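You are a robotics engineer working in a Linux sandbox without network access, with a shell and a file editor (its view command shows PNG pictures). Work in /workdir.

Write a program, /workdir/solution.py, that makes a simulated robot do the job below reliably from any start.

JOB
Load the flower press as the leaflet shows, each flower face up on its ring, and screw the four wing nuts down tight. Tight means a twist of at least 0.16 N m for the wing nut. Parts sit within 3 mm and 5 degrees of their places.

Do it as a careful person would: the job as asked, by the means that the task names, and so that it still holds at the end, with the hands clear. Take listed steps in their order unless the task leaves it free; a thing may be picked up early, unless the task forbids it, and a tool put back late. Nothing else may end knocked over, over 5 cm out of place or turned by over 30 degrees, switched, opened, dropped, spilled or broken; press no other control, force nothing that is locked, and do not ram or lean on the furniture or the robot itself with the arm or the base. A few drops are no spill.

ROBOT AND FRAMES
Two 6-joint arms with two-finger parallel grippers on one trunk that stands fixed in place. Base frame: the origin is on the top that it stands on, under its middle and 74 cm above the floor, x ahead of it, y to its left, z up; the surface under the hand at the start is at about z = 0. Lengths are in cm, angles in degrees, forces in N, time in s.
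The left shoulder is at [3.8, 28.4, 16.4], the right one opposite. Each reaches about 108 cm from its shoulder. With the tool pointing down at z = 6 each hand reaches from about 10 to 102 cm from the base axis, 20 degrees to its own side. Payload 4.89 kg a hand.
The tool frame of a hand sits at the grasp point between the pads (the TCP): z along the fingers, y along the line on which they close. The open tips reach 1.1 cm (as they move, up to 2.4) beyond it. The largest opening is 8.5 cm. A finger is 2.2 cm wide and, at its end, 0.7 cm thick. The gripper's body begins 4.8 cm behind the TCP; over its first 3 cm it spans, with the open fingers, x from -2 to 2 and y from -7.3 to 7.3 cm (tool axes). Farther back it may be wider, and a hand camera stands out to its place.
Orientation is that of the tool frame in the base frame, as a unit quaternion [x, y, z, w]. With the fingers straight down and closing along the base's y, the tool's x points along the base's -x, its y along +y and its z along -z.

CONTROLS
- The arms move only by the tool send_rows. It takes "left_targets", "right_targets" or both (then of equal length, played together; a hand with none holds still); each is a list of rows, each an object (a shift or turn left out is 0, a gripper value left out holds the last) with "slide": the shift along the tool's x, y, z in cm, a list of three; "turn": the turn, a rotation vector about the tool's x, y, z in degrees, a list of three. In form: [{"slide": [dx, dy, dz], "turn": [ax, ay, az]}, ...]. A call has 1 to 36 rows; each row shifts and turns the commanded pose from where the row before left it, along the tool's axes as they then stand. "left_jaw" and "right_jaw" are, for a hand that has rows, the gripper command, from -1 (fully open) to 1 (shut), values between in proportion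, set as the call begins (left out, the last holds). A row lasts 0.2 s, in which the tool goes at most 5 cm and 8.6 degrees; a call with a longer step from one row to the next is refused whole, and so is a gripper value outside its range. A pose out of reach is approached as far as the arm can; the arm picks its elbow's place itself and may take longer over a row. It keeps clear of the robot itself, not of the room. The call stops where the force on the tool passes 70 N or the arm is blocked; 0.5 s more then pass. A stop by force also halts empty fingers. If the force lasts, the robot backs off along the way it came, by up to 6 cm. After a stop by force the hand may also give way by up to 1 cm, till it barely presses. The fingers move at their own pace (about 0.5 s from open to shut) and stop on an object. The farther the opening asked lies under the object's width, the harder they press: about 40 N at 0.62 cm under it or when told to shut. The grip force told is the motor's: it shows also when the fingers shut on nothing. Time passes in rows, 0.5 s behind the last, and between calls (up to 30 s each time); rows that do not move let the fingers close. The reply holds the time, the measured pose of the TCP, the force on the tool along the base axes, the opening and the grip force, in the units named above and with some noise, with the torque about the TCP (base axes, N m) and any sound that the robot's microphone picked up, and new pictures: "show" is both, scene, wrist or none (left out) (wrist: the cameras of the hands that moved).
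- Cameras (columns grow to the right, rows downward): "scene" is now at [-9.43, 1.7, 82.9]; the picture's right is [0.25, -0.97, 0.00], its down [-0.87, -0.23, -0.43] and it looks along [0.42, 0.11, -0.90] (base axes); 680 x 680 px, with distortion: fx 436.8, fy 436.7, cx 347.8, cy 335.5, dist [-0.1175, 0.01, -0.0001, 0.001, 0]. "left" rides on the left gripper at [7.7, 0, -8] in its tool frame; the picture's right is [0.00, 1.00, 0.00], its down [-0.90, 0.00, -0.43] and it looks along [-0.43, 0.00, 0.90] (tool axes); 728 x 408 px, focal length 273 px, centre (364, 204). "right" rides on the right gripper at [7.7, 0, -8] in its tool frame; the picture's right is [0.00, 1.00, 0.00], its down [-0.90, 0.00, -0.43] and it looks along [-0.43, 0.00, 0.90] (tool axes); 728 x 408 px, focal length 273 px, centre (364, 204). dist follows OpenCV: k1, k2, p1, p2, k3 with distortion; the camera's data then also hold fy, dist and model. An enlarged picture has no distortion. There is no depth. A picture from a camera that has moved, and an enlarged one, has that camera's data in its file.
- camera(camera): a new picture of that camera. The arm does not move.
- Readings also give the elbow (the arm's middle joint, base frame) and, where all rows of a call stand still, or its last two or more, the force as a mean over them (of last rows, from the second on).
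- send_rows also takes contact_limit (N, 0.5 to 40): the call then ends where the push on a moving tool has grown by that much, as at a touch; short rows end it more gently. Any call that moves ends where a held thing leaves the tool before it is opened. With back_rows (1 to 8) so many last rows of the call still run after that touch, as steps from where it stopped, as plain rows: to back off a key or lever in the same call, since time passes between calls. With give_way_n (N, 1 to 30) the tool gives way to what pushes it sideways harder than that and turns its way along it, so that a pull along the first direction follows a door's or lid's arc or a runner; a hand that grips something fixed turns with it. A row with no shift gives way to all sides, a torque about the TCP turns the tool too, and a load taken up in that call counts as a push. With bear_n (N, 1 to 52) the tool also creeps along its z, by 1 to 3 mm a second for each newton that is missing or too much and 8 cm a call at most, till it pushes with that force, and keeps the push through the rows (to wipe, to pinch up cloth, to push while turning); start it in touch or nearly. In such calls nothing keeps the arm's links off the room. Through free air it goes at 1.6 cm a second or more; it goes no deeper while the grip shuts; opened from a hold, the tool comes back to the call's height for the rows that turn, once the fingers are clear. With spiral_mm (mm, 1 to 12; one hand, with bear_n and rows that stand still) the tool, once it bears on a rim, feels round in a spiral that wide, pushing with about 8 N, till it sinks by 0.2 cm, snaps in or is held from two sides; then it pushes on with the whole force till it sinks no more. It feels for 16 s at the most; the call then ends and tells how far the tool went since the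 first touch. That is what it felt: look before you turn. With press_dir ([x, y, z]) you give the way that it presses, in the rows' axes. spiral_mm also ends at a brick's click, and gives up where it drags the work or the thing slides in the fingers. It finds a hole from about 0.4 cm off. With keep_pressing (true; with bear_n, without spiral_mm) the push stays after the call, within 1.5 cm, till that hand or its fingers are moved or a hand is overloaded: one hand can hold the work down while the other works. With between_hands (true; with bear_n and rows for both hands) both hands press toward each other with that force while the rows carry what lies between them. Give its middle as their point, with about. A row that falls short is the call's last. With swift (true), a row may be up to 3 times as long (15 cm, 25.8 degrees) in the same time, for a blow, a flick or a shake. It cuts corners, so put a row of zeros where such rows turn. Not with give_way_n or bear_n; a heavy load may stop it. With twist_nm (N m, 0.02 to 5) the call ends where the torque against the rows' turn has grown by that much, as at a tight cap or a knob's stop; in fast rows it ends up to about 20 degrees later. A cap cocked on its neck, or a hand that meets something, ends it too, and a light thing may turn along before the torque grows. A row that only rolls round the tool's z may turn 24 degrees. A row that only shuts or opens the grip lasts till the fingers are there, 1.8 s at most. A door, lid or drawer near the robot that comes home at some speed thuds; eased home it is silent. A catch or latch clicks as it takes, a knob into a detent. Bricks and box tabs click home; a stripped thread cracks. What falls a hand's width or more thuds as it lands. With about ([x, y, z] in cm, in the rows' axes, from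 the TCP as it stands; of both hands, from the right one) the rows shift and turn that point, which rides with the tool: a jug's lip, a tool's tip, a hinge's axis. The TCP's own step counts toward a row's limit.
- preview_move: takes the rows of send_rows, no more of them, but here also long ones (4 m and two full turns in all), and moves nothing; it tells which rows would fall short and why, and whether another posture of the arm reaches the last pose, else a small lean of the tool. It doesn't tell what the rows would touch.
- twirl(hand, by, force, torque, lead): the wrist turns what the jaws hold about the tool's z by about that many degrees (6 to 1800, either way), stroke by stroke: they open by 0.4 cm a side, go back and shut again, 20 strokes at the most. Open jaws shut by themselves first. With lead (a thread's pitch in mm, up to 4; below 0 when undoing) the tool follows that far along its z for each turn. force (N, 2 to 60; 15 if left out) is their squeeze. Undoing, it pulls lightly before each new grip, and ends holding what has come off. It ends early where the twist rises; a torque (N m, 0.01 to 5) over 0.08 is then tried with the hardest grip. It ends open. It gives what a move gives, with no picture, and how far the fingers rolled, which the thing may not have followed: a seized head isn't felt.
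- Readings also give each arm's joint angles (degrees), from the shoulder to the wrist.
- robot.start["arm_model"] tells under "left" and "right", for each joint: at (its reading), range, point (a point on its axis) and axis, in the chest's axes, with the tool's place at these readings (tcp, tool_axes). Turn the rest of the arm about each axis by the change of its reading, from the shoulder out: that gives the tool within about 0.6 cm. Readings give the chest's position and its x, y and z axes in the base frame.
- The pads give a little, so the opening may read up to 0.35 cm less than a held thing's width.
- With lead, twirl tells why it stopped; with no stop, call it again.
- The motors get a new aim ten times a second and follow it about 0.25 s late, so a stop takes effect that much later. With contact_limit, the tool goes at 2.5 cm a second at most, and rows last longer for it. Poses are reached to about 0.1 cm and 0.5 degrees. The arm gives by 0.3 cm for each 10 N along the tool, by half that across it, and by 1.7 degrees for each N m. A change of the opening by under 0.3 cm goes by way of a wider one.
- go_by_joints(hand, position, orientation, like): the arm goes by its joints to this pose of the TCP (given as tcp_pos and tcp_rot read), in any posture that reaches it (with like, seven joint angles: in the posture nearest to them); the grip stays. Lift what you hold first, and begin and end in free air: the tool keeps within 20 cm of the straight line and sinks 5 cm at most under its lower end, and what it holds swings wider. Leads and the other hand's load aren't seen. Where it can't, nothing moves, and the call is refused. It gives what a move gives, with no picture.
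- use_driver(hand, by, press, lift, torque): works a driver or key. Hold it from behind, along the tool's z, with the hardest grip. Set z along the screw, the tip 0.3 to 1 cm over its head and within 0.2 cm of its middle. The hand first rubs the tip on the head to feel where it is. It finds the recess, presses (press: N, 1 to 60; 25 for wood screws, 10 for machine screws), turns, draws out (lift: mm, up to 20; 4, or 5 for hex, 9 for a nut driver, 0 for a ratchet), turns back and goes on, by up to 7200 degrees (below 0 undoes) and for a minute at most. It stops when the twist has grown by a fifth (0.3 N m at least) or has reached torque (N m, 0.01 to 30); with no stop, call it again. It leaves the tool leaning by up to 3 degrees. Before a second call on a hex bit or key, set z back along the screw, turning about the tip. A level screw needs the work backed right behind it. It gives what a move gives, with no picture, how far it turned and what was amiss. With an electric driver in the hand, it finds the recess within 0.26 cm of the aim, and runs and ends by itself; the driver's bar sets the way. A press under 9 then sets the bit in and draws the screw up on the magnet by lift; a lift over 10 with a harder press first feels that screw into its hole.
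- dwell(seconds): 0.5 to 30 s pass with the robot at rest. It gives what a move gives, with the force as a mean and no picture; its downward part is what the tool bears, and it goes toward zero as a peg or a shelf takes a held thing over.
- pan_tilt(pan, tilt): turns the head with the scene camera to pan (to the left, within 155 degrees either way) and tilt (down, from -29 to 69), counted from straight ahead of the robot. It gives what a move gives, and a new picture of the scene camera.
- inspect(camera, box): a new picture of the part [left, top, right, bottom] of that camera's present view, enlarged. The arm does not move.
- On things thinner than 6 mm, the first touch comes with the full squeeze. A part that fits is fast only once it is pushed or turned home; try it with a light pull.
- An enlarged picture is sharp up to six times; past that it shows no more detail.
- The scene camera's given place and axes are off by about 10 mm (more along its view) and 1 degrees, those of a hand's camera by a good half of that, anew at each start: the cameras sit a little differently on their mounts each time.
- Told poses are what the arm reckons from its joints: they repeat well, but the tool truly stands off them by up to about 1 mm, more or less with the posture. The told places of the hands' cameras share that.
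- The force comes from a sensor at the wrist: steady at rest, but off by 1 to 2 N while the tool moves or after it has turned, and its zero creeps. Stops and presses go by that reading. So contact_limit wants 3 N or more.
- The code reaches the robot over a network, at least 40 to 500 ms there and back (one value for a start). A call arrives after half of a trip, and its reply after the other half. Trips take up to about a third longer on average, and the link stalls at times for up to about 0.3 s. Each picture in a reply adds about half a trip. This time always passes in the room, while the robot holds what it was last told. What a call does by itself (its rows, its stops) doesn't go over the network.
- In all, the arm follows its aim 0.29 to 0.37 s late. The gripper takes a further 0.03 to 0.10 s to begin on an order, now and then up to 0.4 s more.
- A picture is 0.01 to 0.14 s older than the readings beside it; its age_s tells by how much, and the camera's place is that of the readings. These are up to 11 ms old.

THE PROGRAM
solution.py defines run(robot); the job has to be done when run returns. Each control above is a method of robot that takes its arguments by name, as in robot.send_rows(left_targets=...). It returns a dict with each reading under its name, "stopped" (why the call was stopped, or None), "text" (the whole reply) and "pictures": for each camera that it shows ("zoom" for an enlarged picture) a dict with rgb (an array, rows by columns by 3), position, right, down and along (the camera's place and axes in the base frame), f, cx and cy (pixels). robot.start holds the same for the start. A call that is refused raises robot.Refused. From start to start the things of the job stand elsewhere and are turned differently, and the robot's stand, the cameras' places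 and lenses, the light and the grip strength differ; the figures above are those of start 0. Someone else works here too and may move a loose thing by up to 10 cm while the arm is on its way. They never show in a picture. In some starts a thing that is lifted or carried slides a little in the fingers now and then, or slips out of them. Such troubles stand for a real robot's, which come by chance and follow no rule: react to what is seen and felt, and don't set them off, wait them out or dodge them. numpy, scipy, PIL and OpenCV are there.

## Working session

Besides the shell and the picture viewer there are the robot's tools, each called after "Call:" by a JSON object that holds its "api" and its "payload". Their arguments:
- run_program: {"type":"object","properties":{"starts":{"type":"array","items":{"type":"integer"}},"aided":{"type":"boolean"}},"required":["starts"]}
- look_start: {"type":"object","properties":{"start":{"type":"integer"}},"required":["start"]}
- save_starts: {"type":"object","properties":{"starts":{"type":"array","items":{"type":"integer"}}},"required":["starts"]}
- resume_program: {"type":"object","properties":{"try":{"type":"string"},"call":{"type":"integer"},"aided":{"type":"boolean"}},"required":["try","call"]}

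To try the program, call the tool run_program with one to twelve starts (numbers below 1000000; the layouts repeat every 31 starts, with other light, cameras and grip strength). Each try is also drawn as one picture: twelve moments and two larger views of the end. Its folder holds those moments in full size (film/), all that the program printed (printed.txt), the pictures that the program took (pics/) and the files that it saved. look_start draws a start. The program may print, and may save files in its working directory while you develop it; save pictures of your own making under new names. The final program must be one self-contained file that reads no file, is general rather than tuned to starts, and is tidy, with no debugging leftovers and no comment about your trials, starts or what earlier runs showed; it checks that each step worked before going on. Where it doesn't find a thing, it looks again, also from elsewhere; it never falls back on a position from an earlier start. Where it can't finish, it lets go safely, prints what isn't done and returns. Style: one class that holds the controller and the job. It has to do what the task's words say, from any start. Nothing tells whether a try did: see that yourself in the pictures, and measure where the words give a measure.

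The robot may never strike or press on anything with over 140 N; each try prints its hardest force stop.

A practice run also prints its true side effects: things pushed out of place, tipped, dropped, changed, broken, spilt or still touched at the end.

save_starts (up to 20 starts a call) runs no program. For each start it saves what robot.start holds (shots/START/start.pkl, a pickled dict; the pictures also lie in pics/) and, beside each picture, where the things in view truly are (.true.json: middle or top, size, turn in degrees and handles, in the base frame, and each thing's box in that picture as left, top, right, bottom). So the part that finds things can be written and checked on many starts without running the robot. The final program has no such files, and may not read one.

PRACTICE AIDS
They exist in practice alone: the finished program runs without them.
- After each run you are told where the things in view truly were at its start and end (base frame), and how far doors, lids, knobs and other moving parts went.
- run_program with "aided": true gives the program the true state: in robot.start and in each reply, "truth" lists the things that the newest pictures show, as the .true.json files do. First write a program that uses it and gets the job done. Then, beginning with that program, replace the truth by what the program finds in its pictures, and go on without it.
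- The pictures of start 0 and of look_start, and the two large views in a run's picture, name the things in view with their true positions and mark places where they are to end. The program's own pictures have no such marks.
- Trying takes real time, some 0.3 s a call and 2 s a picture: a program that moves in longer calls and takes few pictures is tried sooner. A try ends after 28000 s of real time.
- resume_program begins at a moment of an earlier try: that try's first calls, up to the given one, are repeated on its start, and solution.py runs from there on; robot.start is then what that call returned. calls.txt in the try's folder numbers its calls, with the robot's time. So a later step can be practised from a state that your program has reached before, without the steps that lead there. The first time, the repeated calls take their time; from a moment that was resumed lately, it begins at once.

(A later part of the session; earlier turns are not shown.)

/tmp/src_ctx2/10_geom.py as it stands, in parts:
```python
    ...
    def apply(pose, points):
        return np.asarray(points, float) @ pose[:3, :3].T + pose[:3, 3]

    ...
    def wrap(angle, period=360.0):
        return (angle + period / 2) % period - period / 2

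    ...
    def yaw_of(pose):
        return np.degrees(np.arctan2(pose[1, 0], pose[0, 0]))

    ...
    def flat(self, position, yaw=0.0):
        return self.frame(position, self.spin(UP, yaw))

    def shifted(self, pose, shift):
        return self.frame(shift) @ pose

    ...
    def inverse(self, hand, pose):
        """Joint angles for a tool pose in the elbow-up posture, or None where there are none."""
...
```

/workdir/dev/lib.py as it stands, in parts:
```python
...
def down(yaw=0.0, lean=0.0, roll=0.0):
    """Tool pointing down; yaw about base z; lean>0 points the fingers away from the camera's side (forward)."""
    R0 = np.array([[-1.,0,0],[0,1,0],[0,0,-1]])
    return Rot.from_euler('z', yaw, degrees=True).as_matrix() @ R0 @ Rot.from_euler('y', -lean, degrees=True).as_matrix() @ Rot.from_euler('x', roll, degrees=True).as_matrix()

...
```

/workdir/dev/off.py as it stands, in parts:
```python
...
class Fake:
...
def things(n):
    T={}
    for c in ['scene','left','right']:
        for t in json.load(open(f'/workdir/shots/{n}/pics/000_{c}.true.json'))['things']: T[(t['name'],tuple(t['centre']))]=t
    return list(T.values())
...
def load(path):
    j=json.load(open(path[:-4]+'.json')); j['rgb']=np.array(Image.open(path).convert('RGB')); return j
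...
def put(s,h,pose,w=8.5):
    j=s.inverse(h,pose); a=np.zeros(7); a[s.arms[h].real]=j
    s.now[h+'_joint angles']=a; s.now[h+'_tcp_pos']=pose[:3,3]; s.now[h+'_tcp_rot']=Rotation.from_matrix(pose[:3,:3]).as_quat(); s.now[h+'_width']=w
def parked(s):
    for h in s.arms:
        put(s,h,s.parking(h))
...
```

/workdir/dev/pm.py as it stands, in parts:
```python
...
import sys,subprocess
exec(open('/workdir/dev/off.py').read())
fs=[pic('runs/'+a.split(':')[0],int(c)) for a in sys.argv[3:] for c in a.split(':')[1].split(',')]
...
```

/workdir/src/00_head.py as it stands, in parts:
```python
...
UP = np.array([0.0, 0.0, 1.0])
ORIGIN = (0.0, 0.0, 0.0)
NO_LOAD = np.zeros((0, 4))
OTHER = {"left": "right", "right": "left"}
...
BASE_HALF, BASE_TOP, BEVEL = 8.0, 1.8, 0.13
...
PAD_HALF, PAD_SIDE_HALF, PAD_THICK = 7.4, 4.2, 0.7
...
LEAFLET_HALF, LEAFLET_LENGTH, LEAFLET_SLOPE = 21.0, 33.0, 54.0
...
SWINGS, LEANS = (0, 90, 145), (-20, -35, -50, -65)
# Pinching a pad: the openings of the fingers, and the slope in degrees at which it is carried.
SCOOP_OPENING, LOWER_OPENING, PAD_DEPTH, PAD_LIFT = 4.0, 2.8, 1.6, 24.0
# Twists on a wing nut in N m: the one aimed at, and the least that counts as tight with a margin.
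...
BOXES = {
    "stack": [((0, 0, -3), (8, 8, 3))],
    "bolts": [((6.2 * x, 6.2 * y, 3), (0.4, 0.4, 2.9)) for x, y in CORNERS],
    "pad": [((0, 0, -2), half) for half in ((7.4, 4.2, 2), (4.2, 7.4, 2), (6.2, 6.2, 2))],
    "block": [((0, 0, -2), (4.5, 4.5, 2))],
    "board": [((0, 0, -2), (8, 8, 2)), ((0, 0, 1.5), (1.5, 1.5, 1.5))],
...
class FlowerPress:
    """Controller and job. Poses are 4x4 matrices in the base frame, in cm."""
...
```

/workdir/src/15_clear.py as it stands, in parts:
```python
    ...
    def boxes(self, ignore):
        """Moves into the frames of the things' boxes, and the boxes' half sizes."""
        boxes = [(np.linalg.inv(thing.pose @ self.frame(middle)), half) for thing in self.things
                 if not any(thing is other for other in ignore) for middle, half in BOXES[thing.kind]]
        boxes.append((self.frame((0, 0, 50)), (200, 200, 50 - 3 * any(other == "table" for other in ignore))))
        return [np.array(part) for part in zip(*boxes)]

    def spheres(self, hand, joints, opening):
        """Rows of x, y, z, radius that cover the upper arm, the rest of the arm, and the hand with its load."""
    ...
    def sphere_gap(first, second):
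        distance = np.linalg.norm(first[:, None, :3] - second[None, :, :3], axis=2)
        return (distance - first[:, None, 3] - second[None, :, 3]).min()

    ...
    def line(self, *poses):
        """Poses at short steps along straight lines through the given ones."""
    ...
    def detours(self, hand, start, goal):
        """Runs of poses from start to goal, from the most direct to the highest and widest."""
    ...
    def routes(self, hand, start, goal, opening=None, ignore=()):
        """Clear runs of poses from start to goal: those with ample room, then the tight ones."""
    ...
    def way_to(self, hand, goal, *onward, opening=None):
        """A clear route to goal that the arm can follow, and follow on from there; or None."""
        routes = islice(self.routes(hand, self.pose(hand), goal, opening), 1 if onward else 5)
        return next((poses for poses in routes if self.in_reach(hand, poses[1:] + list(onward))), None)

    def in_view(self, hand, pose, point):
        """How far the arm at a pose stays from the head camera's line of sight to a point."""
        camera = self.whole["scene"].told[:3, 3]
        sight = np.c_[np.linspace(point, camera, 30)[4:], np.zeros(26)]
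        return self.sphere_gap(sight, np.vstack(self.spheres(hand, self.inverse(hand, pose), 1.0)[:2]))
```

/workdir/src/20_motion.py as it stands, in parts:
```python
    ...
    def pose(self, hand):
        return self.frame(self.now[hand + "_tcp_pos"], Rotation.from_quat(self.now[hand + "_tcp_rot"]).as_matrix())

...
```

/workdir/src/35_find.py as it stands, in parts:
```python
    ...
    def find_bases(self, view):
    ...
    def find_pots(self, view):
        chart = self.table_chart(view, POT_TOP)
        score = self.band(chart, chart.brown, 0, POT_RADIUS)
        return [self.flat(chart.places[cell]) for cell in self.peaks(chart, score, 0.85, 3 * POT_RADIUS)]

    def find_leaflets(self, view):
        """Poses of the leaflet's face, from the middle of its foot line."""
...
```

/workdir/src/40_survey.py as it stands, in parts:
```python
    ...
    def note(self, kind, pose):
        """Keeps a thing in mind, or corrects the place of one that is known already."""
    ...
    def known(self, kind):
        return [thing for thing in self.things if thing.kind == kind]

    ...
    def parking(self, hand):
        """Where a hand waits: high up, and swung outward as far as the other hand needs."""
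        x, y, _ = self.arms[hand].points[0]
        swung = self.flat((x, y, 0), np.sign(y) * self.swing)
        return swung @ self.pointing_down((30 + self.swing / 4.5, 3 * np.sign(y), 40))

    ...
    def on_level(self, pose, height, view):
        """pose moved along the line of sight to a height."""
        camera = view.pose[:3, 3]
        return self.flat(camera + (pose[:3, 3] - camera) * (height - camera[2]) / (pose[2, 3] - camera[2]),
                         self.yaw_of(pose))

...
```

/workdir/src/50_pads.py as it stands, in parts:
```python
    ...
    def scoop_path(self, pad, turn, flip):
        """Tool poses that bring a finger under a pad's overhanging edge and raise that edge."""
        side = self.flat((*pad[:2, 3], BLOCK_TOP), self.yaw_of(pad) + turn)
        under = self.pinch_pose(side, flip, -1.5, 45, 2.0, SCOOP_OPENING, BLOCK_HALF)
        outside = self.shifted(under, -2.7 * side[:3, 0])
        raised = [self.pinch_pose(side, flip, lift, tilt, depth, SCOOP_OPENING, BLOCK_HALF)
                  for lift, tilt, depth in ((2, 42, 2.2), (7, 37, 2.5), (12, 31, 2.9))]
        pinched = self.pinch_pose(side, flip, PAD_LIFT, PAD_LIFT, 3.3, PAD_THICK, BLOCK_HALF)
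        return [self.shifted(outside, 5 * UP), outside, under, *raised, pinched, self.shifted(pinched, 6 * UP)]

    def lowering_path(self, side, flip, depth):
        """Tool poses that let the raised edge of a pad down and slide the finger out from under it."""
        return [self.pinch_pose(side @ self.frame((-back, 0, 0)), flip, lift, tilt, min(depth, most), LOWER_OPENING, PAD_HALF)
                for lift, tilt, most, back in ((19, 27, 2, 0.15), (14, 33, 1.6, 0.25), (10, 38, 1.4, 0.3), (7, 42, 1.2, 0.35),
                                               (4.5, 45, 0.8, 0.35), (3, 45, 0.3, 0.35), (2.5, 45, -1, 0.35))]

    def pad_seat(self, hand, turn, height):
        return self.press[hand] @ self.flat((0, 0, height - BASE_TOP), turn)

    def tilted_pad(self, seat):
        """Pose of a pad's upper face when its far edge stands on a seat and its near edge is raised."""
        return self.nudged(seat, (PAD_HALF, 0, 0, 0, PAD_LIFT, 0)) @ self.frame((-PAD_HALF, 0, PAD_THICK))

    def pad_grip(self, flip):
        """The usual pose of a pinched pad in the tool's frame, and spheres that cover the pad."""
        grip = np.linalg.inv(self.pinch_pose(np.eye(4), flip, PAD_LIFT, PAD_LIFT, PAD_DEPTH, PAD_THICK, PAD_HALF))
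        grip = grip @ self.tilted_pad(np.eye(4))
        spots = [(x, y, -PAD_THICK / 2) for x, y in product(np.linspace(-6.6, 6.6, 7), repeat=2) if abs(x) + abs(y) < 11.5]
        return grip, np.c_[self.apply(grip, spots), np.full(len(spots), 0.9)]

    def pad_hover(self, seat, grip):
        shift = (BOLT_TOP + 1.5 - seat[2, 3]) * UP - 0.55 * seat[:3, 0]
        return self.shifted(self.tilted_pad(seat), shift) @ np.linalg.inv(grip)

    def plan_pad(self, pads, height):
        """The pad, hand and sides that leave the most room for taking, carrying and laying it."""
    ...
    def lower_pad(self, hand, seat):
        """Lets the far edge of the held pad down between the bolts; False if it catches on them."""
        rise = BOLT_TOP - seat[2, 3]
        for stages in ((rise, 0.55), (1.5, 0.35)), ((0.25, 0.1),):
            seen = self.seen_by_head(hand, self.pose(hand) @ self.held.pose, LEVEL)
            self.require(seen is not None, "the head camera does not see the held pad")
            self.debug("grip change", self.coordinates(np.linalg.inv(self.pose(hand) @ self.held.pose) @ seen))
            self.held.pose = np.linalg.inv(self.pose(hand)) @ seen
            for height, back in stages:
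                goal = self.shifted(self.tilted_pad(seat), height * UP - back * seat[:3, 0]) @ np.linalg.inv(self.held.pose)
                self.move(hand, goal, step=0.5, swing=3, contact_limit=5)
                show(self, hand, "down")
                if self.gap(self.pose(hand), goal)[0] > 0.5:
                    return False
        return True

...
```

```bash
cd /workdir; ls runs | tail -30; ls shots; python3 - <<'P'
exec(open('dev/off.py').read())
for t in things(3): print({k:v for k,v in t.items() if k not in ('box',)})
P
cat runs/041_start3/log.txt | cut -c1-400 | head -40
```

```text
023_start0
024_start0
025_start0
026_start0
027_start0
028_start0
029_start0
030_start0
031_start0
032_start0
033_start0
034_start0
035_start0
036_start0
037_start0
038_start0
038_start1
038_start2
039_start1
040_start0
041_start0
041_start1
041_start2
041_start3
041_start4
041_start5
042_start11
042_start3
043_start0
044_start1
0
1
10
11
12
13
14
15
2
3
4
5
6
7
8
9
{'name': 'blotter pad', 'centre': [19.7, 20.2, 2.9], 'size': [14.8, 14.8, 0.7], 'yaw': -107.0, 'tilt': 0, 'foot_top_z': [2.5, 3.2]}
{'name': 'blotter pad', 'centre': [23.6, 46.1, 2.9], 'size': [14.8, 14.8, 0.7], 'yaw': -57.0, 'tilt': 0, 'foot_top_z': [2.5, 3.2]}
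{'name': 'blotter pad', 'centre': [46.6, 33.3, 2.9], 'size': [14.8, 14.8, 0.7], 'yaw': -107.0, 'tilt': 0, 'foot_top_z': [2.5, 3.2]}
{'name': 'daisy head', 'centre': [45.2, 15.1, 2.3], 'size': [4.0, 4.0, 0.5], 'yaw': -90.0, 'tilt': 0, 'foot_top_z': [2.0, 2.5]}
{'name': 'daisy head', 'centre': [45.2, 7.9, 2.3], 'size': [4.0, 4.0, 0.5], 'yaw': -90.0, 'tilt': 0, 'foot_top_z': [2.0, 2.5]}
{'name': 'daisy head', 'centre': [45.3, 0.7, 2.3], 'size': [4.0, 4.0, 0.5], 'yaw': -90.0, 'tilt': 0, 'foot_top_z': [2.0, 2.5]}
{'name': 'daisy head', 'centre': [45.3, -6.5, 2.3], 'size': [4.0, 4.0, 0.5], 'yaw': -90.0, 'tilt': 0, 'foot_top_z': [2.0, 2.5]}
{'name': 'gerbera head', 'centre': [45.4, -14.5, 2.3], 'size': [5.5, 5.5, 0.5], 'yaw': -90.0, 'tilt': 0, 'foot_top_z': [2.0, 2.5]}
{'name': 'press top board', 'centre': [32.7, -14.3, 4.6], 'size': [16.0, 16.0, 4.2], 'yaw': -87.0, 'tilt': 0, 'foot_top_z': [2.5, 6.7]}
{'name': 'washer', 'centre': [26.4, -30.3, 1.9], 'size': [2.4, 2.3, 0.2], 'yaw': -90.0, 'tilt': 0, 'foot_top_z': [1.8, 2.0]}
{'name': 'washer', 'centre': [31.4, -30.4, 1.9], 'size': [2.4, 2.3, 0.2], 'yaw': -90.0, 'tilt': 0, 'foot_top_z': [1.8, 2.0]}
{'name': 'washer', 'centre': [36.4, -30.4, 1.9], 'size': [2.4, 2.3, 0.2], 'yaw': -90.0, 'tilt': 0, 'foot_top_z': [1.8, 2.0]}
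{'name': 'washer', 'centre': [41.4, -30.4, 1.9], 'size': [2.4, 2.3, 0.2], 'yaw': -90.0, 'tilt': 0, 'foot_top_z': [1.8, 2.0]}
{'name': 'wing nut', 'centre': [46.1, -21.2, 1.0], 'size': [3.8, 1.7, 2.1], 'yaw': -21.0, 'tilt': 0, 'foot_top_z': [0.0, 2.1]}
{'name': 'wing nut', 'centre': [16.0, -9.0, 1.0], 'size': [3.8, 1.7, 2.1], 'yaw': 30.0, 'tilt': 0, 'foot_top_z': [0.0, 2.1]}
{'name': 'wing nut', 'centre': [32.0, -42.5, 1.0], 'size': [3.8, 1.7, 2.1], 'yaw': 82.0, 'tilt': 0, 'foot_top_z': [0.0, 2.1]}
[49s #39] calibrate right 8 [ 0.04  0.26 -1.27  0.03  0.55 -0.18] [30.49  2.93  1.8 ] 0.045 0.012
[111s #85] calibrate left 8 [ 0.59  0.27 -0.49 -0.31  0.1  -0.64] [30.45  3.01  1.8 ] -0.044 0.011
[141s #100] head [ 0.09 -0.47  0.5  -0.22  0.24 -0.09] 0.009
[141s #100] [('pot', 65, 56), ('leaflet', 52, -12), ('wall', 71, -12), ('stack', 30, 3), ('bolts', 30, 3), ('pad', 47, 33), ('pad', 24, 46), ('board', 33, -14), ('daisy', 45, 8), ('daisy', 45, 15), ('daisy', 45, -6), ('daisy', 45, 1), ('gerbera', 45, -14), ('washer', 27, -31), ('washer', 41, -30), ('washer', 36, -31), ('washer', 31, -31), ('nut', 14, -20), ('nut', 16, -9), ('nut', 32, -41), ('nut'
[141s #100] checkpoint s1
[141s #100] SETBACK no hand has room to take a pad to the press
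[150s #107] SETBACK no hand has room to take a pad to the press
[158s #114] SETBACK no hand has room to take a pad to the press
[166s #121] SETBACK no hand has room to take a pad to the press
[174s #128] SETBACK no hand has room to take a pad to the press
```

```bash
cd /workdir; cat > dev/bench.py <<'P'
exec(open('/workdir/dev/off.py').read())
KIND={'blotter pad':'pad','daisy head':'daisy','gerbera head':'gerbera','press top board':'board','washer':'washer','wing nut':'nut'}
def scene(n):
    s=FlowerPress(Fake(n)); view=s.whole['scene']
    b=s.find_bases(view)
    base=s.on_level(b[0],BASE_TOP,view) if b else None
    if base is None:
        return None
    base=s.flat(base[:3,3],s.wrap(s.yaw_of(base),90))
    s.stack,s.bolts=s.note('stack',base),s.note('bolts',base)
    s.press={'left':base,'right':base,'scene':base}
    for p in s.find_pots(view): s.note('pot',p)
    for p in s.find_leaflets(view):
        s.note('leaflet',p); s.note('wall',s.flat(s.apply(p,(LEAFLET_LENGTH,0,0))))
    for t in things(n):
        k=KIND.get(t['name'])
        if k:
            z={'pad':3.2,'daisy':2.3,'gerbera':2.3,'board':3.7,'washer':2.0}.get(k) or t['foot_top_z'][0]+1
            s.note(k,s.flat((*t['centre'][:2],z),t['yaw']))
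            if k=='washer': s.rail=0
    parked(s)
    s.in_reach=lambda h,p:True
    def travel(h,g,o=None): put(s,h,g)
    s.travel=travel
    return s
P
cat > dev/b1.py <<'P'
exec(open('/workdir/dev/bench.py').read())
import sys,time
for n in map(int,sys.argv[1:]):
    s=scene(n)
    if s is None: print(n,'no base'); continue
    print(n,s.bolts.pose[:2,3],[(t.pose[:2,3].round().tolist(),round(s.wrap(s.yaw_of(t.pose),90))) for t in s.known('pad')])
    for lvl in (1.8,3.0,4.2):
        t=time.time()
        try:
            p=s.plan_pad(s.known('pad'),lvl); print('  ',p.hand,p.pad.pose[:2,3],p.flip,p.turn,round(p.merit,2),round(s.yaw_of(p.seat)),round(time.time()-t,1)); p.pad.kind='block'; p.pad.pose=s.shifted(p.pad.pose,-0.7*UP); parked(s)
        except RuntimeError as e: print('  ',e); break
P
(python3 dev/b1.py 0 1 2 3 4 5 6 7 > /tmp/a.txt &  python3 dev/b1.py 8 9 10 11 12 13 14 15 > /tmp/b.txt; wait); cat /tmp/a.txt /tmp/b.txt
```

```text
0 [32.57 12.76] [([25.0, 32.0], 15), ([26.0, 52.0], -18), ([48.0, 42.0], -11)]
   left [25.8 52.3] 1 0 0.76 -90 1.2
   left [48.2 42.5] 1 180 0.92 -90 1.2
   left [25.  32.4] -1 270 1.34 180 0.8
1 [28.75  2.01] [([21.0, 22.0], -18), ([27.0, 46.0], 18), ([50.0, 30.0], 13)]
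   right [21.  21.7] -1 270 -2.36 -90 1.3
   left [27.1 46.5] 1 270 -0.25 180 0.7
   left [49.8 29.8] 1 0 0.41 180 0.5
2 [34.32 13.45] [([24.0, 31.0], -33), ([30.0, 56.0], -12), ([49.0, 36.0], -9)]
   left [49.  36.5] 1 0 1.31 -91 0.9
   left [30.  55.9] 1 0 1.28 -91 0.8
   left [23.9 30.7] 1 180 0.97 -91 1.2
3 [30.26  3.42] [([20.0, 20.0], -17), ([24.0, 46.0], 33), ([47.0, 33.0], -17)]
   right [19.7 20.2] -1 270 -2.69 -90 0.6
   left [23.6 46.1] -1 270 1.14 -90 0.5
   left [46.6 33.3] -1 180 0.38 -90 0.7
4 [29.05 12.32] [([21.0, 30.0], -18), ([24.0, 51.0], -37), ([48.0, 40.0], -17)]
   left [48.3 40.2] 1 180 0.07 0 0.7
   left [24.5 50.8] 1 0 1.23 -90 0.7
   left [20.8 29.6] -1 270 1.19 180 0.4
5 [30.54  3.84] [([15.0, 22.0], -12), ([26.0, 46.0], -28), ([53.0, 29.0], 7)]
   right [15.4 21.7] 1 270 -2.87 -90 0.8
   left [53.2 28.7] -1 0 1.32 -90 0.5
   left [25.7 46. ] -1 0 1.18 -90 1.4
6 [31.33  3.35] [([17.0, 21.0], -8), ([22.0, 46.0], -6), ([44.0, 34.0], 27)]
   left [43.6 34.2] -1 0 1.25 -89 0.9
   left [17.1 21. ] -1 270 1.18 -89 1.1
   left [22.1 45.5] 1 270 1.12 -179 0.4
7 [32.22 11.9 ] [([27.0, 30.0], -6), ([25.0, 53.0], 0), ([52.0, 40.0], 32)]
   left [51.8 39.8] 1 0 0.46 -91 0.7
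   left [24.9 52.6] 1 0 1.23 -91 0.7
   right [26.7 30.3] -1 270 1.06 179 0.4
8 [30.4  13.17] [([20.0, 26.0], 12), ([26.0, 56.0], 1), ([52.0, 39.0], 33)]
   left [26.1 55.8] 1 0 0.77 -90 0.7
   left [20.5 26.3] 1 270 0.29 -90 0.5
   left [51.5 39.2] -1 0 0.22 0 0.8
9 [30.75  8.21] [([23.0, 28.0], 7), ([22.0, 51.0], 17), ([44.0, 37.0], 32)]
   left [44.1 36.6] -1 0 0.84 -90 0.8
   left [22.6 27.9] -1 270 1.23 -90 1.1
   left [21.5 50.7] -1 180 0.33 -90 0.9
10 [29.13  2.63] [([24.0, 25.0], -1), ([28.0, 44.0], -15), ([50.0, 29.0], 1)]
   right [23.9 25. ] 1 270 -0.22 90 0.6
   left [28.3 43.6] 1 270 -0.21 180 0.6
   left [49.8 28.7] 1 180 -0.27 180 0.5
11 [ 31.97 -16.09] [([24.0, -2.0], 31), ([16.0, 20.0], -12), ([47.0, 9.0], 29)]
   right [15.8 19.8] -1 270 0.61 -179 0.8
   right [46.9  8.6] 1 0 1.19 -179 0.7
   right [24.1 -1.5] -1 270 1.36 -179 0.3
12 [29.53  3.44] [([19.0, 18.0], 21), ([30.0, 43.0], 2), ([48.0, 30.0], 8)]
   right [18.8 18.3] 1 270 -0.5 90 0.7
   left [29.5 43.1] -1 180 -2.34 90 0.5
   left [48.3 29.8] -1 0 -0.59 -180 0.4
13 [31.75  6.98] [([16.0, 20.0], 12), ([38.0, 51.0], 0), ([51.0, 33.0], 7)]
   left [16. 20.] -1 270 1.27 -89 0.8
   left [38.1 50.7] -1 0 1.27 -89 0.7
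   left [50.6 33.1] 1 180 0.58 -179 0.5
14 [28.6  11.05] [([18.0, 26.0], 13), ([21.0, 51.0], 9), ([52.0, 38.0], 16)]
   no hand has room to take a pad to the press
15 [33.87 14.8 ] [([26.0, 32.0], -7), ([20.0, 54.0], 3), ([49.0, 40.0], -22)]
   left [26.1 32.2] -1 270 0.47 -89 0.7
   left [20.3 54.5] 1 0 1.21 -89 0.6
   left [49.2 39.7] 1 180 0.59 -179 0.5
```

```bash
cd /workdir; cat >> dev/bench.py <<'P'
def why(self,hand,poses,opening,ignore):
    other=OTHER[hand]; posture=self.inverse(other,self.parking(other))
    others=np.vstack(self.spheres(other,posture,8.5))
    feet=np.array([(*arm.points[0][:2], z, 6.5) for arm in self.arms.values() for z in range(1, 18, 4)])
    mast = np.vstack([np.linspace((0, 0, 10, 2.2), (-14, 0, 80, 2.2), 24), (0, 0, 1, 5.5), (0, 0, 9, 5), (-7, 0, 10, 3)])
    mast[:, :3] = self.apply(self.flat(ORIGIN, self.now["head pan, tilt"][0]), mast[:, :3])
    names=[t.kind for t in self.things if not any(t is o for o in ignore) for _ in BOXES[t.kind]]+['table']
    into,halves=self.boxes(ignore); best=(99,'')
    for i,pose in enumerate(poses):
        j=self.inverse(hand,pose)
        if j is None: return (-99,f'ik@{i}')
        upper,arm,tool=self.spheres(hand,j,opening); moving=np.vstack([arm,tool])
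        c=[(self.sphere_gap(np.vstack([upper,moving]),others)-1.5,'other'),(self.sphere_gap(np.vstack([upper,moving]),mast)-1.5,'mast'),(self.sphere_gap(arm[-12:],np.vstack([feet,upper]))-.5,'wrist-self'),(self.sphere_gap(tool,np.vstack([feet,upper]))-1.8,'tool-self')]
        out=np.abs(moving[:, :3] @ into[:, :3, :3].transpose(0, 2, 1) + into[:, None, :3, 3]) - halves[:, None]
        d=np.linalg.norm(np.maximum(out, 0), axis=2) + np.minimum(out.max(axis=2), 0)-moving[:,3]
        b,k=np.unravel_index(d.argmin(),d.shape); c.append((d.min(),f'{names[b]}/{k-len(arm)}'))
        m=min(c); best=min(best,(round(float(m[0]),1),m[1]+f'@{i}/{len(poses)}'))
    return best
P
cat > dev/b2.py <<'P'
exec(open('/workdir/dev/bench.py').read())
import sys,time
for n in map(int,sys.argv[1:]):
    s=scene(n); print('==',n,s.bolts.pose[:2,3], s.whole['scene'].told[:3,3])
    for hand,flip in product(s.arms,(1,-1)):
        out=[]
        for turn in (0,90,180,270):
            seat=s.pad_seat(hand,turn,1.8); hover=s.pad_hover(seat,s.pad_grip(flip)[0]); path=s.line(hover,*s.lowering_path(seat,flip,PAD_DEPTH))
            w=why(s,hand,path,LOWER_OPENING,(s.stack,'table'))
            out.append((turn,w,round(s.in_view(hand,hover,seat[:3,3]),1) if w[0]>-99 else None))
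        print(' seat',hand,flip,out)
        for pad in s.known('pad'):
            out=[]
            for turn in (0,90,180,270):
                path=s.scoop_path(pad.pose,turn,flip); w=why(s,hand,s.line(*path[:3],*path[-2:]),SCOOP_OPENING,(pad,))
                if w[0]>-99: out.append((round(s.wrap(s.yaw_of(pad.pose)+turn)),w))
            print('    ',pad.pose[:2,3].round(),out)
P
python3 dev/b2.py 14 3
```

```text
== 14 [28.6  11.05] [-8.77  1.27 83.38]
 seat left 1 [(0, (3.4, 'mast@3/10'), np.float64(4.7)), (90, (-0.7, 'board/5@9/10'), np.float64(3.9)), (180, (-2.1, 'leaflet/-7@3/10'), np.float64(12.4)), (270, (-99, 'ik@4'), None)]
     [18. 26.] [(103, (-1.2, 'stack/5@2/10')), (-167, (0.3, 'table/5@2/10'))]
     [21. 51.] [(-81, (0.3, 'table/5@2/10')), (-171, (-1.7, 'pot/-8@6/10'))]
     [52. 38.] [(-74, (-4.7, 'pot/2@2/10')), (106, (-4.8, 'leaflet/-1@2/9')), (-164, (-18.2, 'wall/-7@6/10'))]
 seat left -1 [(0, (3.4, 'mast@3/10'), np.float64(4.7)), (90, (-0.7, 'board/8@9/10'), np.float64(3.9)), (180, (-2.1, 'leaflet/-7@3/10'), np.float64(12.4)), (270, (-99, 'ik@4'), None)]
     [18. 26.] [(103, (-1.2, 'stack/8@2/10')), (-167, (0.3, 'table/8@2/10'))]
     [21. 51.] [(-81, (0.3, 'table/8@2/10')), (-171, (-1.7, 'pot/-8@6/10'))]
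     [52. 38.] [(-74, (-2.5, 'pot/-1@3/10')), (106, (-4.8, 'leaflet/-1@2/9')), (-164, (-18.2, 'wall/-7@6/10'))]
 seat right 1 [(0, (-7.4, 'mast@3/10'), np.float64(4.7)), (90, (-0.7, 'board/5@9/10'), np.float64(13.7)), (180, (-2.1, 'leaflet/-7@3/10'), np.float64(17.3)), (270, (-99, 'ik@0'), None)]
     [18. 26.] [(13, (-5.0, 'other@9/10')), (103, (-1.2, 'stack/5@2/10')), (-167, (-0.8, 'other@9/10'))]
     [21. 51.] [(9, (-11.0, 'other@4/10')), (99, (-5.4, 'other@0/9'))]
     [52. 38.] [(16, (-3.5, 'other@6/10')), (106, (-5.9, 'leaflet/-21@7/9'))]
 seat right -1 [(0, (-7.4, 'mast@3/10'), np.float64(4.7)), (90, (-0.7, 'board/8@9/10'), np.float64(13.7)), (180, (-2.1, 'leaflet/-7@3/10'), np.float64(17.3)), (270, (-99, 'ik@0'), None)]
     [18. 26.] [(13, (-5.0, 'other@9/10')), (103, (-1.2, 'stack/8@2/10')), (-167, (-0.8, 'other@9/10'))]
     [21. 51.] [(9, (-11.0, 'other@4/10')), (99, (-4.3, 'bolts/-13@6/9'))]
     [52. 38.] [(16, (-3.5, 'other@6/10')), (106, (-5.8, 'leaflet/-21@7/9'))]
== 3 [30.26  3.42] [-9.04  1.29 83.14]
 seat left 1 [(0, (-3.7, 'mast@2/10'), np.float64(3.9)), (90, (-1.1, 'board/3@8/10'), np.float64(1.6)), (180, (-0.7, 'leaflet/-7@3/10'), np.float64(14.3)), (270, (-99, 'ik@3'), None)]
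     [20. 20.] [(73, (0.3, 'table/5@2/9')), (163, (0.3, 'table/5@2/10'))]
     [24. 46.] [(-57, (-6.9, 'tool-self@8/9')), (123, (0.3, 'table/5@2/9')), (-147, (0.3, 'table/5@2/10'))]
     [47. 33.] [(-107, (-1.1, 'pot/-8@6/10')), (73, (0.3, 'table/5@2/9')), (163, (-9.5, 'wall/-7@6/10'))]
 seat left -1 [(0, (-3.7, 'mast@1/10'), np.float64(3.9)), (90, (-1.1, 'board/6@8/10'), np.float64(1.6)), (180, (-0.8, 'leaflet/-7@3/10'), np.float64(14.3)), (270, (-99, 'ik@3'), None)]
     [20. 20.] [(73, (0.3, 'table/8@2/9')), (163, (0.3, 'table/8@2/10'))]
     [24. 46.] [(-57, (-6.9, 'tool-self@8/9')), (123, (0.3, 'table/8@2/9')), (-147, (0.3, 'table/8@2/10'))]
     [47. 33.] [(-107, (-1.1, 'pot/-8@6/10')), (73, (0.3, 'table/8@2/9')), (163, (-9.5, 'wall/-7@6/10'))]
 seat right 1 [(0, (-5.2, 'mast@2/10'), np.float64(3.9)), (90, (-1.1, 'board/3@8/10'), np.float64(15.2)), (180, (-0.8, 'leaflet/-7@3/10'), np.float64(16.7)), (270, (2.2, 'pad/3@8/10'), np.float64(1.7))]
     [20. 20.] [(-17, (-7.5, 'other@9/10')), (73, (0.2, 'table/-13@6/9')), (163, (0.3, 'table/5@2/10'))]
     [24. 46.] [(33, (-10.8, 'other@0/10')), (123, (0.0, 'other@8/9'))]
     [47. 33.] [(73, (-1.3, 'stack/-13@6/9'))]
 seat right -1 [(0, (-5.2, 'mast@2/10'), np.float64(3.9)), (90, (-1.1, 'board/6@8/10'), np.float64(15.2)), (180, (-0.8, 'leaflet/-7@3/10'), np.float64(16.7)), (270, (2.2, 'pad/6@8/10'), np.float64(1.7))]
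     [20. 20.] [(-17, (-5.2, 'other@9/10')), (73, (0.2, 'table/-13@6/9')), (163, (0.3, 'table/8@2/10'))]
     [24. 46.] [(33, (-10.8, 'other@0/10')), (123, (0.3, 'table/8@2/9'))]
     [47. 33.] [(-17, (-10.2, 'other@6/10')), (73, (-1.3, 'stack/-13@6/9'))]
```

```bash
cd /workdir; cat > dev/b3.py <<'P'
exec(open('/workdir/dev/bench.py').read())
s=scene(14)
hand='left'
for pi,ang in ((0,-167),(1,-81)):
  pad=s.known('pad')[pi]
  for flip in (1,-1):
    turn=round(s.wrap(ang-s.yaw_of(pad.pose)))
    path=s.scoop_path(pad.pose,turn,flip); seat=s.pad_seat(hand,0,1.8); hover=s.pad_hover(seat,s.pad_grip(flip)[0])
    print(pi,flip,s.inverse(hand,path[0]),s.inverse(hand,path[-1]),s.inverse(hand,hover))
    s.load[hand]=s.pad_grip(flip)[1]
    print('  ends',why(s,hand,[path[-1]],0.7,(pad,)),why(s,hand,[hover],0.7,(pad,)))
    print('  ',[why(s,hand,r,0.7,(pad,)) for r in islice(s.detours(hand,path[-1],hover),0,30,3)])
    print('  carry',next(s.routes(hand,path[-1],hover,0.7,(pad,)),None) is not None)
    s.load[hand]=NO_LOAD
    print('  way',s.way_to(hand,path[0],opening=4) is not None,[why(s,hand,r,4,()) for r in islice(s.detours(hand,s.pose(hand),path[0]),0,30,3)])
P
python3 dev/b3.py
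```

```text
0 1 [ -5.28   0.36 131.18  86.8   84.55  95.48] [ -5.59   6.85 125.38  66.4   83.24  93.03] [ 77.42   9.13 151.24 185.59 153.28 -27.81]
  ends (0.0, 'tool-self@0/1') (1.7, 'bolts/49@0/1')
   [(-99, 'ik@13'), (-11.0, 'table/49@11/25'), (-99, 'ik@15'), (-10.8, 'table/49@11/26'), (-99, 'ik@17'), (-5.7, 'tool-self@3/27'), (-99, 'ik@20'), (-6.6, 'tool-self@3/31'), (-99, 'ik@21'), (-6.6, 'tool-self@3/31')]
  carry False
  way True [(2.9, 'pad/5@17/19'), (2.9, 'pad/5@23/25'), (2.9, 'pad/5@21/22'), (-2.4, 'wall/-7@14/26'), (2.9, 'pad/5@24/25'), (2.9, 'pad/5@27/28'), (2.9, 'pad/5@27/28'), (2.9, 'pad/5@30/31'), (2.9, 'pad/5@27/28'), (1.2, 'wall/-7@14/31')]
0 -1 [ -5.29   0.35 131.19  86.8   84.56 -84.53] [ -5.61   6.84 125.38  66.39  83.25 -86.98] [ 77.42   9.13 151.22 185.57 153.28 152.2 ]
  ends (0.0, 'tool-self@0/1') (1.7, 'bolts/49@0/1')
   [(-99, 'ik@13'), (-12.1, 'table/53@17/44'), (-99, 'ik@15'), (-11.7, 'table/53@18/44'), (-99, 'ik@17'), (-6.3, 'table/53@20/47'), (-99, 'ik@20'), (-6.6, 'tool-self@3/51'), (-99, 'ik@23'), (-6.6, 'tool-self@3/51')]
  carry False
  way True [(2.9, 'pad/8@14/16'), (2.9, 'pad/8@15/17'), (2.9, 'pad/8@18/19'), (-2.8, 'wall/-7@10/22'), (2.9, 'pad/8@21/22'), (2.9, 'pad/8@17/18'), (2.9, 'pad/8@24/25'), (2.9, 'pad/8@18/19'), (2.9, 'pad/8@24/25'), (0.7, 'wall/-7@8/24')]
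1 1 [-93.81  -4.07 135.37  86.42  86.33  93.68] [-94.04   2.88 129.82  66.78  85.47  92.02] [ 77.42   9.13 151.24 185.59 153.28 -27.81]
  ends (-1.3, 'tool-self@0/1') (1.7, 'bolts/49@0/1')
   [(-99, 'ik@7'), (-10.6, 'table/49@14/32'), (-99, 'ik@9'), (-10.3, 'table/49@15/33'), (-99, 'ik@11'), (-7.4, 'tool-self@3/35'), (-99, 'ik@14'), (-8.2, 'tool-self@3/39'), (-99, 'ik@15'), (-8.2, 'tool-self@3/39')]
  carry False
  way True [(-99, 'ik@13'), (2.9, 'pad/5@23/25'), (-99, 'ik@13'), (2.9, 'pad/5@23/25'), (-99, 'ik@13'), (2.9, 'pad/5@27/28'), (-99, 'ik@13'), (2.9, 'pad/5@30/31'), (-99, 'ik@15'), (2.9, 'pad/5@30/31')]
1 -1 [-93.83  -4.08 135.38  86.41  86.34 -86.33] [-94.06   2.87 129.83  66.77  85.49 -87.98] [ 77.42   9.13 151.22 185.57 153.28 152.2 ]
  ends (-1.3, 'tool-self@0/1') (1.7, 'bolts/49@0/1')
   [(-99, 'ik@7'), (-11.7, 'table/53@17/44'), (-99, 'ik@9'), (-11.2, 'table/53@17/44'), (-99, 'ik@11'), (-7.4, 'tool-self@3/47'), (-99, 'ik@14'), (-8.2, 'tool-self@3/51'), (-99, 'ik@15'), (-8.2, 'tool-self@3/51')]
  carry False
  way True [(2.9, 'pad/8@14/16'), (2.9, 'pad/8@17/19'), (2.9, 'pad/8@15/16'), (2.9, 'pad/8@20/22'), (2.9, 'pad/8@17/18'), (2.9, 'pad/8@18/19'), (2.9, 'pad/8@19/20'), (2.9, 'pad/8@20/21'), (2.9, 'pad/8@21/22'), (2.9, 'pad/8@24/25')]
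```

```bash
cd /workdir; cp -r src /tmp/src_ctx5; python3 - <<'P'
import re
p='src/50_pads.py'; t=open(p).read()
t=t.replace('''        return [self.shifted(outside, 5 * UP), outside, under, *raised, pinched, self.shifted(pinched, 6 * UP)]''','''        return [self.shifted(outside, 5 * UP), outside, under, *raised, pinched, self.shifted(pinched, 4 * UP)]''')
t=t.replace('''                for lift, tilt, most, back in ((19, 27, 2, 0.15), (14, 33, 1.6, 0.25), (10, 38, 1.4, 0.3), (7, 42, 1.2, 0.35),
                                               (4.5, 45, 0.8, 0.35), (3, 45, 0.3, 0.35), (2.5, 45, -1, 0.35))]''','''                for lift, tilt, most, back in ((25, 34, 2, 0.25), (19, 38, 1.8, 0.25), (14, 41, 1.6, 0.25), (10, 43, 1.4, 0.3),
                                               (7, 45, 1.2, 0.35), (4.5, 45, 0.8, 0.35), (3, 45, 0.3, 0.35), (2.5, 45, -1, 0.35))]''')
t=t.replace('''(PAD_HALF, 0, 0, 0, PAD_LIFT, 0))''','''(PAD_HALF, 0, 0, 0, PAD_SLOPE, 0))''')
t=t.replace('''flip, PAD_LIFT, PAD_LIFT, PAD_DEPTH, PAD_THICK, PAD_HALF))''','''flip, PAD_SLOPE, PAD_SLOPE, PAD_DEPTH, PAD_THICK, PAD_HALF))''')
t=t.replace("- 0.55 * seat[:3, 0]","- 0.7 * seat[:3, 0]").replace("((rise, 0.55), (1.5, 0.35)), ((0.25, 0.1),)","((rise, 0.7), (1.5, 0.55)), ((0.25, 0.3),)")
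open(p,'w').write(t)
p='src/00_head.py'; t=open(p).read()
t=t.replace('''# Pinching a pad: the openings of the fingers, and the slope in degrees at which it is carried.
SCOOP_OPENING, LOWER_OPENING, PAD_DEPTH, PAD_LIFT = 4.0, 2.8, 1.6, 24.0''','''# Pinching a pad: the openings of the fingers, how far they reach over its edge, and the slopes in degrees at
# which it is taken and set down.
SCOOP_OPENING, LOWER_OPENING, PAD_DEPTH, PAD_LIFT, PAD_SLOPE = 4.0, 2.8, 1.6, 24.0, 31.0''')
open(p,'w').write(t)
P
cat > dev/b4.py <<'P'
exec(open('/workdir/dev/bench.py').read())
import sys,time
for n in map(int,sys.argv[1:]):
    s=scene(n); print('==',n,s.bolts.pose[:2,3])
    for hand in s.arms:
        out=[]
        for turn in (0,90,180,270):
          for flip in (1,):
            seat=s.pad_seat(hand,turn,1.8); hover=s.pad_hover(seat,s.pad_grip(flip)[0]); low=s.shifted(hover,-7.2*UP); path=s.line(hover,low,*s.lowering_path(seat,flip,PAD_DEPTH))
            w=why(s,hand,path,LOWER_OPENING,(s.stack,'table'))
            out.append(f"{turn}: {w[0]} {w[1]} v{round(s.in_view(hand,hover,seat[:3,3]),1) if w[0]>-99 else None}".ljust(36))
        print('  ',hand[0],*out)
P
python3 dev/b4.py $(seq 0 15)
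```

```text
== 0 [32.57 12.76]
   l 0: 4.1 wrist-self@11/12 v1.7         90: 0.9 board/3@10/12 v6.6           180: 1.5 daisy/4@10/12 v11.9         270: 1.0 pad/3@10/12 v12.8          
   r 0: -4.0 mast@3/12 v1.7               90: 0.9 board/3@10/12 v13.1          180: 1.5 daisy/4@10/12 v17.4         270: -99 ik@0 vNone                 
== 1 [28.75  2.01]
   l 0: -4.9 mast@3/12 v2.0               90: -0.1 board/5@11/12 v4.6          180: 1.9 daisy/3@10/12 v15.4         270: -99 ik@0 vNone                 
   r 0: -4.9 mast@3/12 v2.0               90: -0.1 board/5@11/12 v14.5         180: 1.9 daisy/3@10/12 v17.1         270: 1.2 pad/3@10/12 v4.8           
== 2 [34.32 13.45]
   l 0: 3.5 wrist-self@11/12 v1.6         90: 2.4 board/3@10/12 v6.5           180: -0.4 daisy/5@10/12 v11.4        270: 1.7 pad/3@10/12 v12.9          
   r 0: -2.6 mast@3/12 v1.6               90: 2.4 board/3@10/12 v13.1          180: -0.4 daisy/5@10/12 v17.0        270: -99 ik@0 vNone                 
== 3 [30.26  3.42]
   l 0: -2.9 mast@3/12 v1.5               90: -1.1 board/3@10/12 v4.7          180: 1.7 daisy/4@10/12 v14.9         270: -99 ik@4 vNone                 
   r 0: -3.7 mast@3/12 v1.5               90: -1.1 board/3@10/12 v14.5         180: 1.7 daisy/4@10/12 v17.1         270: 2.2 pad/3@10/12 v4.3           
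== 4 [29.05 12.32]
   l 0: 4.2 wrist-self@10/12 v2.3         90: -1.1 board/3@7/12 v7.5           180: 1.9 daisy/3@10/12 v12.4         270: -99 ik@7 vNone                 
   r 0: -6.6 mast@3/12 v2.3               90: -1.1 board/3@7/12 v12.8          180: 1.9 daisy/3@10/12 v18.3         270: -99 ik@0 vNone                 
== 5 [30.54  3.84]
   l 0: -2.7 mast@3/12 v1.4               90: -1.8 board/3@10/12 v4.8          180: 1.8 daisy/4@10/12 v14.9         270: -99 ik@4 vNone                 
   r 0: -3.6 mast@3/12 v1.4               90: -1.8 board/3@10/12 v14.5         180: 1.8 daisy/4@10/12 v16.9         270: 4.6 bolts/7@8/12 v4.2          
== 6 [31.33  3.35]
   l 0: -2.5 mast@3/12 v1.5               90: 1.2 board/3@10/12 v4.2           180: 1.9 daisy/4@10/12 v14.6         270: -99 ik@0 vNone                 
   r 0: -2.9 mast@3/12 v1.5               90: 1.2 board/3@10/12 v14.6          180: 1.9 daisy/4@10/12 v16.8         270: 4.6 bolts/7@8/12 v4.4          
== 7 [32.22 11.9 ]
   l 0: 4.5 wrist-self@11/12 v2.0         90: 0.6 board/4@10/12 v6.2           180: 1.5 daisy/4@10/12 v11.7         270: 0.6 pad/4@10/12 v13.8          
   r 0: -4.1 mast@3/12 v2.0               90: 0.6 board/4@10/12 v13.0          180: 1.5 daisy/4@10/12 v17.7         270: -99 ik@0 vNone                 
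== 8 [30.4  13.17]
   l 0: 3.7 wrist-self@10/12 v2.3         90: 1.7 board/3@10/12 v6.7           180: 1.7 daisy/4@10/12 v11.7         270: 1.0 pad/5@11/12 v11.8          
   r 0: -5.4 mast@3/12 v2.3               90: 1.7 board/3@10/12 v12.8          180: 1.7 daisy/4@10/12 v17.7         270: -99 ik@0 vNone                 
== 9 [30.75  8.21]
   l 0: 1.9 mast@3/12 v1.7                90: 1.7 board/3@10/12 v5.5           180: 1.5 daisy/4@10/12 v13.3         270: 1.0 pad/3@10/12 v16.0          
   r 0: -4.6 mast@3/12 v1.7               90: 1.7 board/3@10/12 v13.8          180: 1.5 daisy/4@10/12 v17.7         270: 1.0 pad/3@10/12 v3.6           
== 10 [29.13  2.63]
   l 0: -4.2 mast@3/12 v2.0               90: 0.5 board/3@10/12 v5.0           180: 1.4 daisy/5@11/12 v15.3         270: -99 ik@0 vNone                 
   r 0: -4.2 mast@3/12 v2.0               90: 0.5 board/3@10/12 v14.3          180: 1.4 daisy/5@11/12 v16.9         270: 1.0 pad/3@10/12 v4.4           
== 11 [ 31.97 -16.09]
   l 0: -2.4 mast@3/12 v2.5               90: -99 ik@0 vNone                   180: 1.5 daisy/4@10/12 v17.6         270: 0.0 pad/5@11/12 v12.3          
   r 0: -99 ik@2 vNone                    90: -1.0 board/3@11/12 v9.2          180: 1.5 daisy/4@10/12 v10.7         270: 0.0 pad/5@11/12 v8.0           
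== 12 [29.53  3.44]
   l 0: -3.6 mast@3/12 v1.6               90: 0.1 board/4@10/12 v5.1           180: 1.6 leaflet/-7@3/12 v15.4       270: -99 ik@4 vNone                 
   r 0: -4.1 mast@3/12 v1.6               90: 0.2 board/4@10/12 v14.4          180: 1.6 leaflet/-7@3/12 v17.0       270: 1.9 pad/4@10/12 v4.1           
== 13 [31.75  6.98]
   l 0: 0.4 mast@3/12 v1.5                90: -1.3 board/3@11/12 v5.3          180: 1.5 daisy/4@10/12 v13.9         270: -99 ik@8 vNone                 
   r 0: -3.4 mast@3/12 v1.5               90: -1.3 board/3@11/12 v14.0         180: 1.5 daisy/4@10/12 v16.7         270: 3.1 other@0/12 v3.6            
== 14 [28.6  11.05]
   l 0: 3.7 mast@3/12 v2.6                90: -0.7 board/5@11/12 v7.3          180: 1.2 leaflet/-7@3/12 v13.2       270: -99 ik@6 vNone                 
   r 0: -6.3 mast@3/12 v2.6               90: -0.7 board/5@11/12 v12.8         180: 1.2 leaflet/-7@3/12 v17.5       270: 1.3 pad/4@10/12 v3.4           
== 15 [33.87 14.8 ]
   l 0: 2.6 wrist-self@11/12 v1.5         90: 2.2 board/3@10/12 v6.4           180: -0.4 daisy/5@10/12 v10.8        270: 0.8 pad/4@10/12 v10.8          
   r 0: -2.6 mast@3/12 v1.5               90: 2.2 board/3@10/12 v13.2          180: -0.4 daisy/5@10/12 v17.2        270: -99 ik@0 vNone                 
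```

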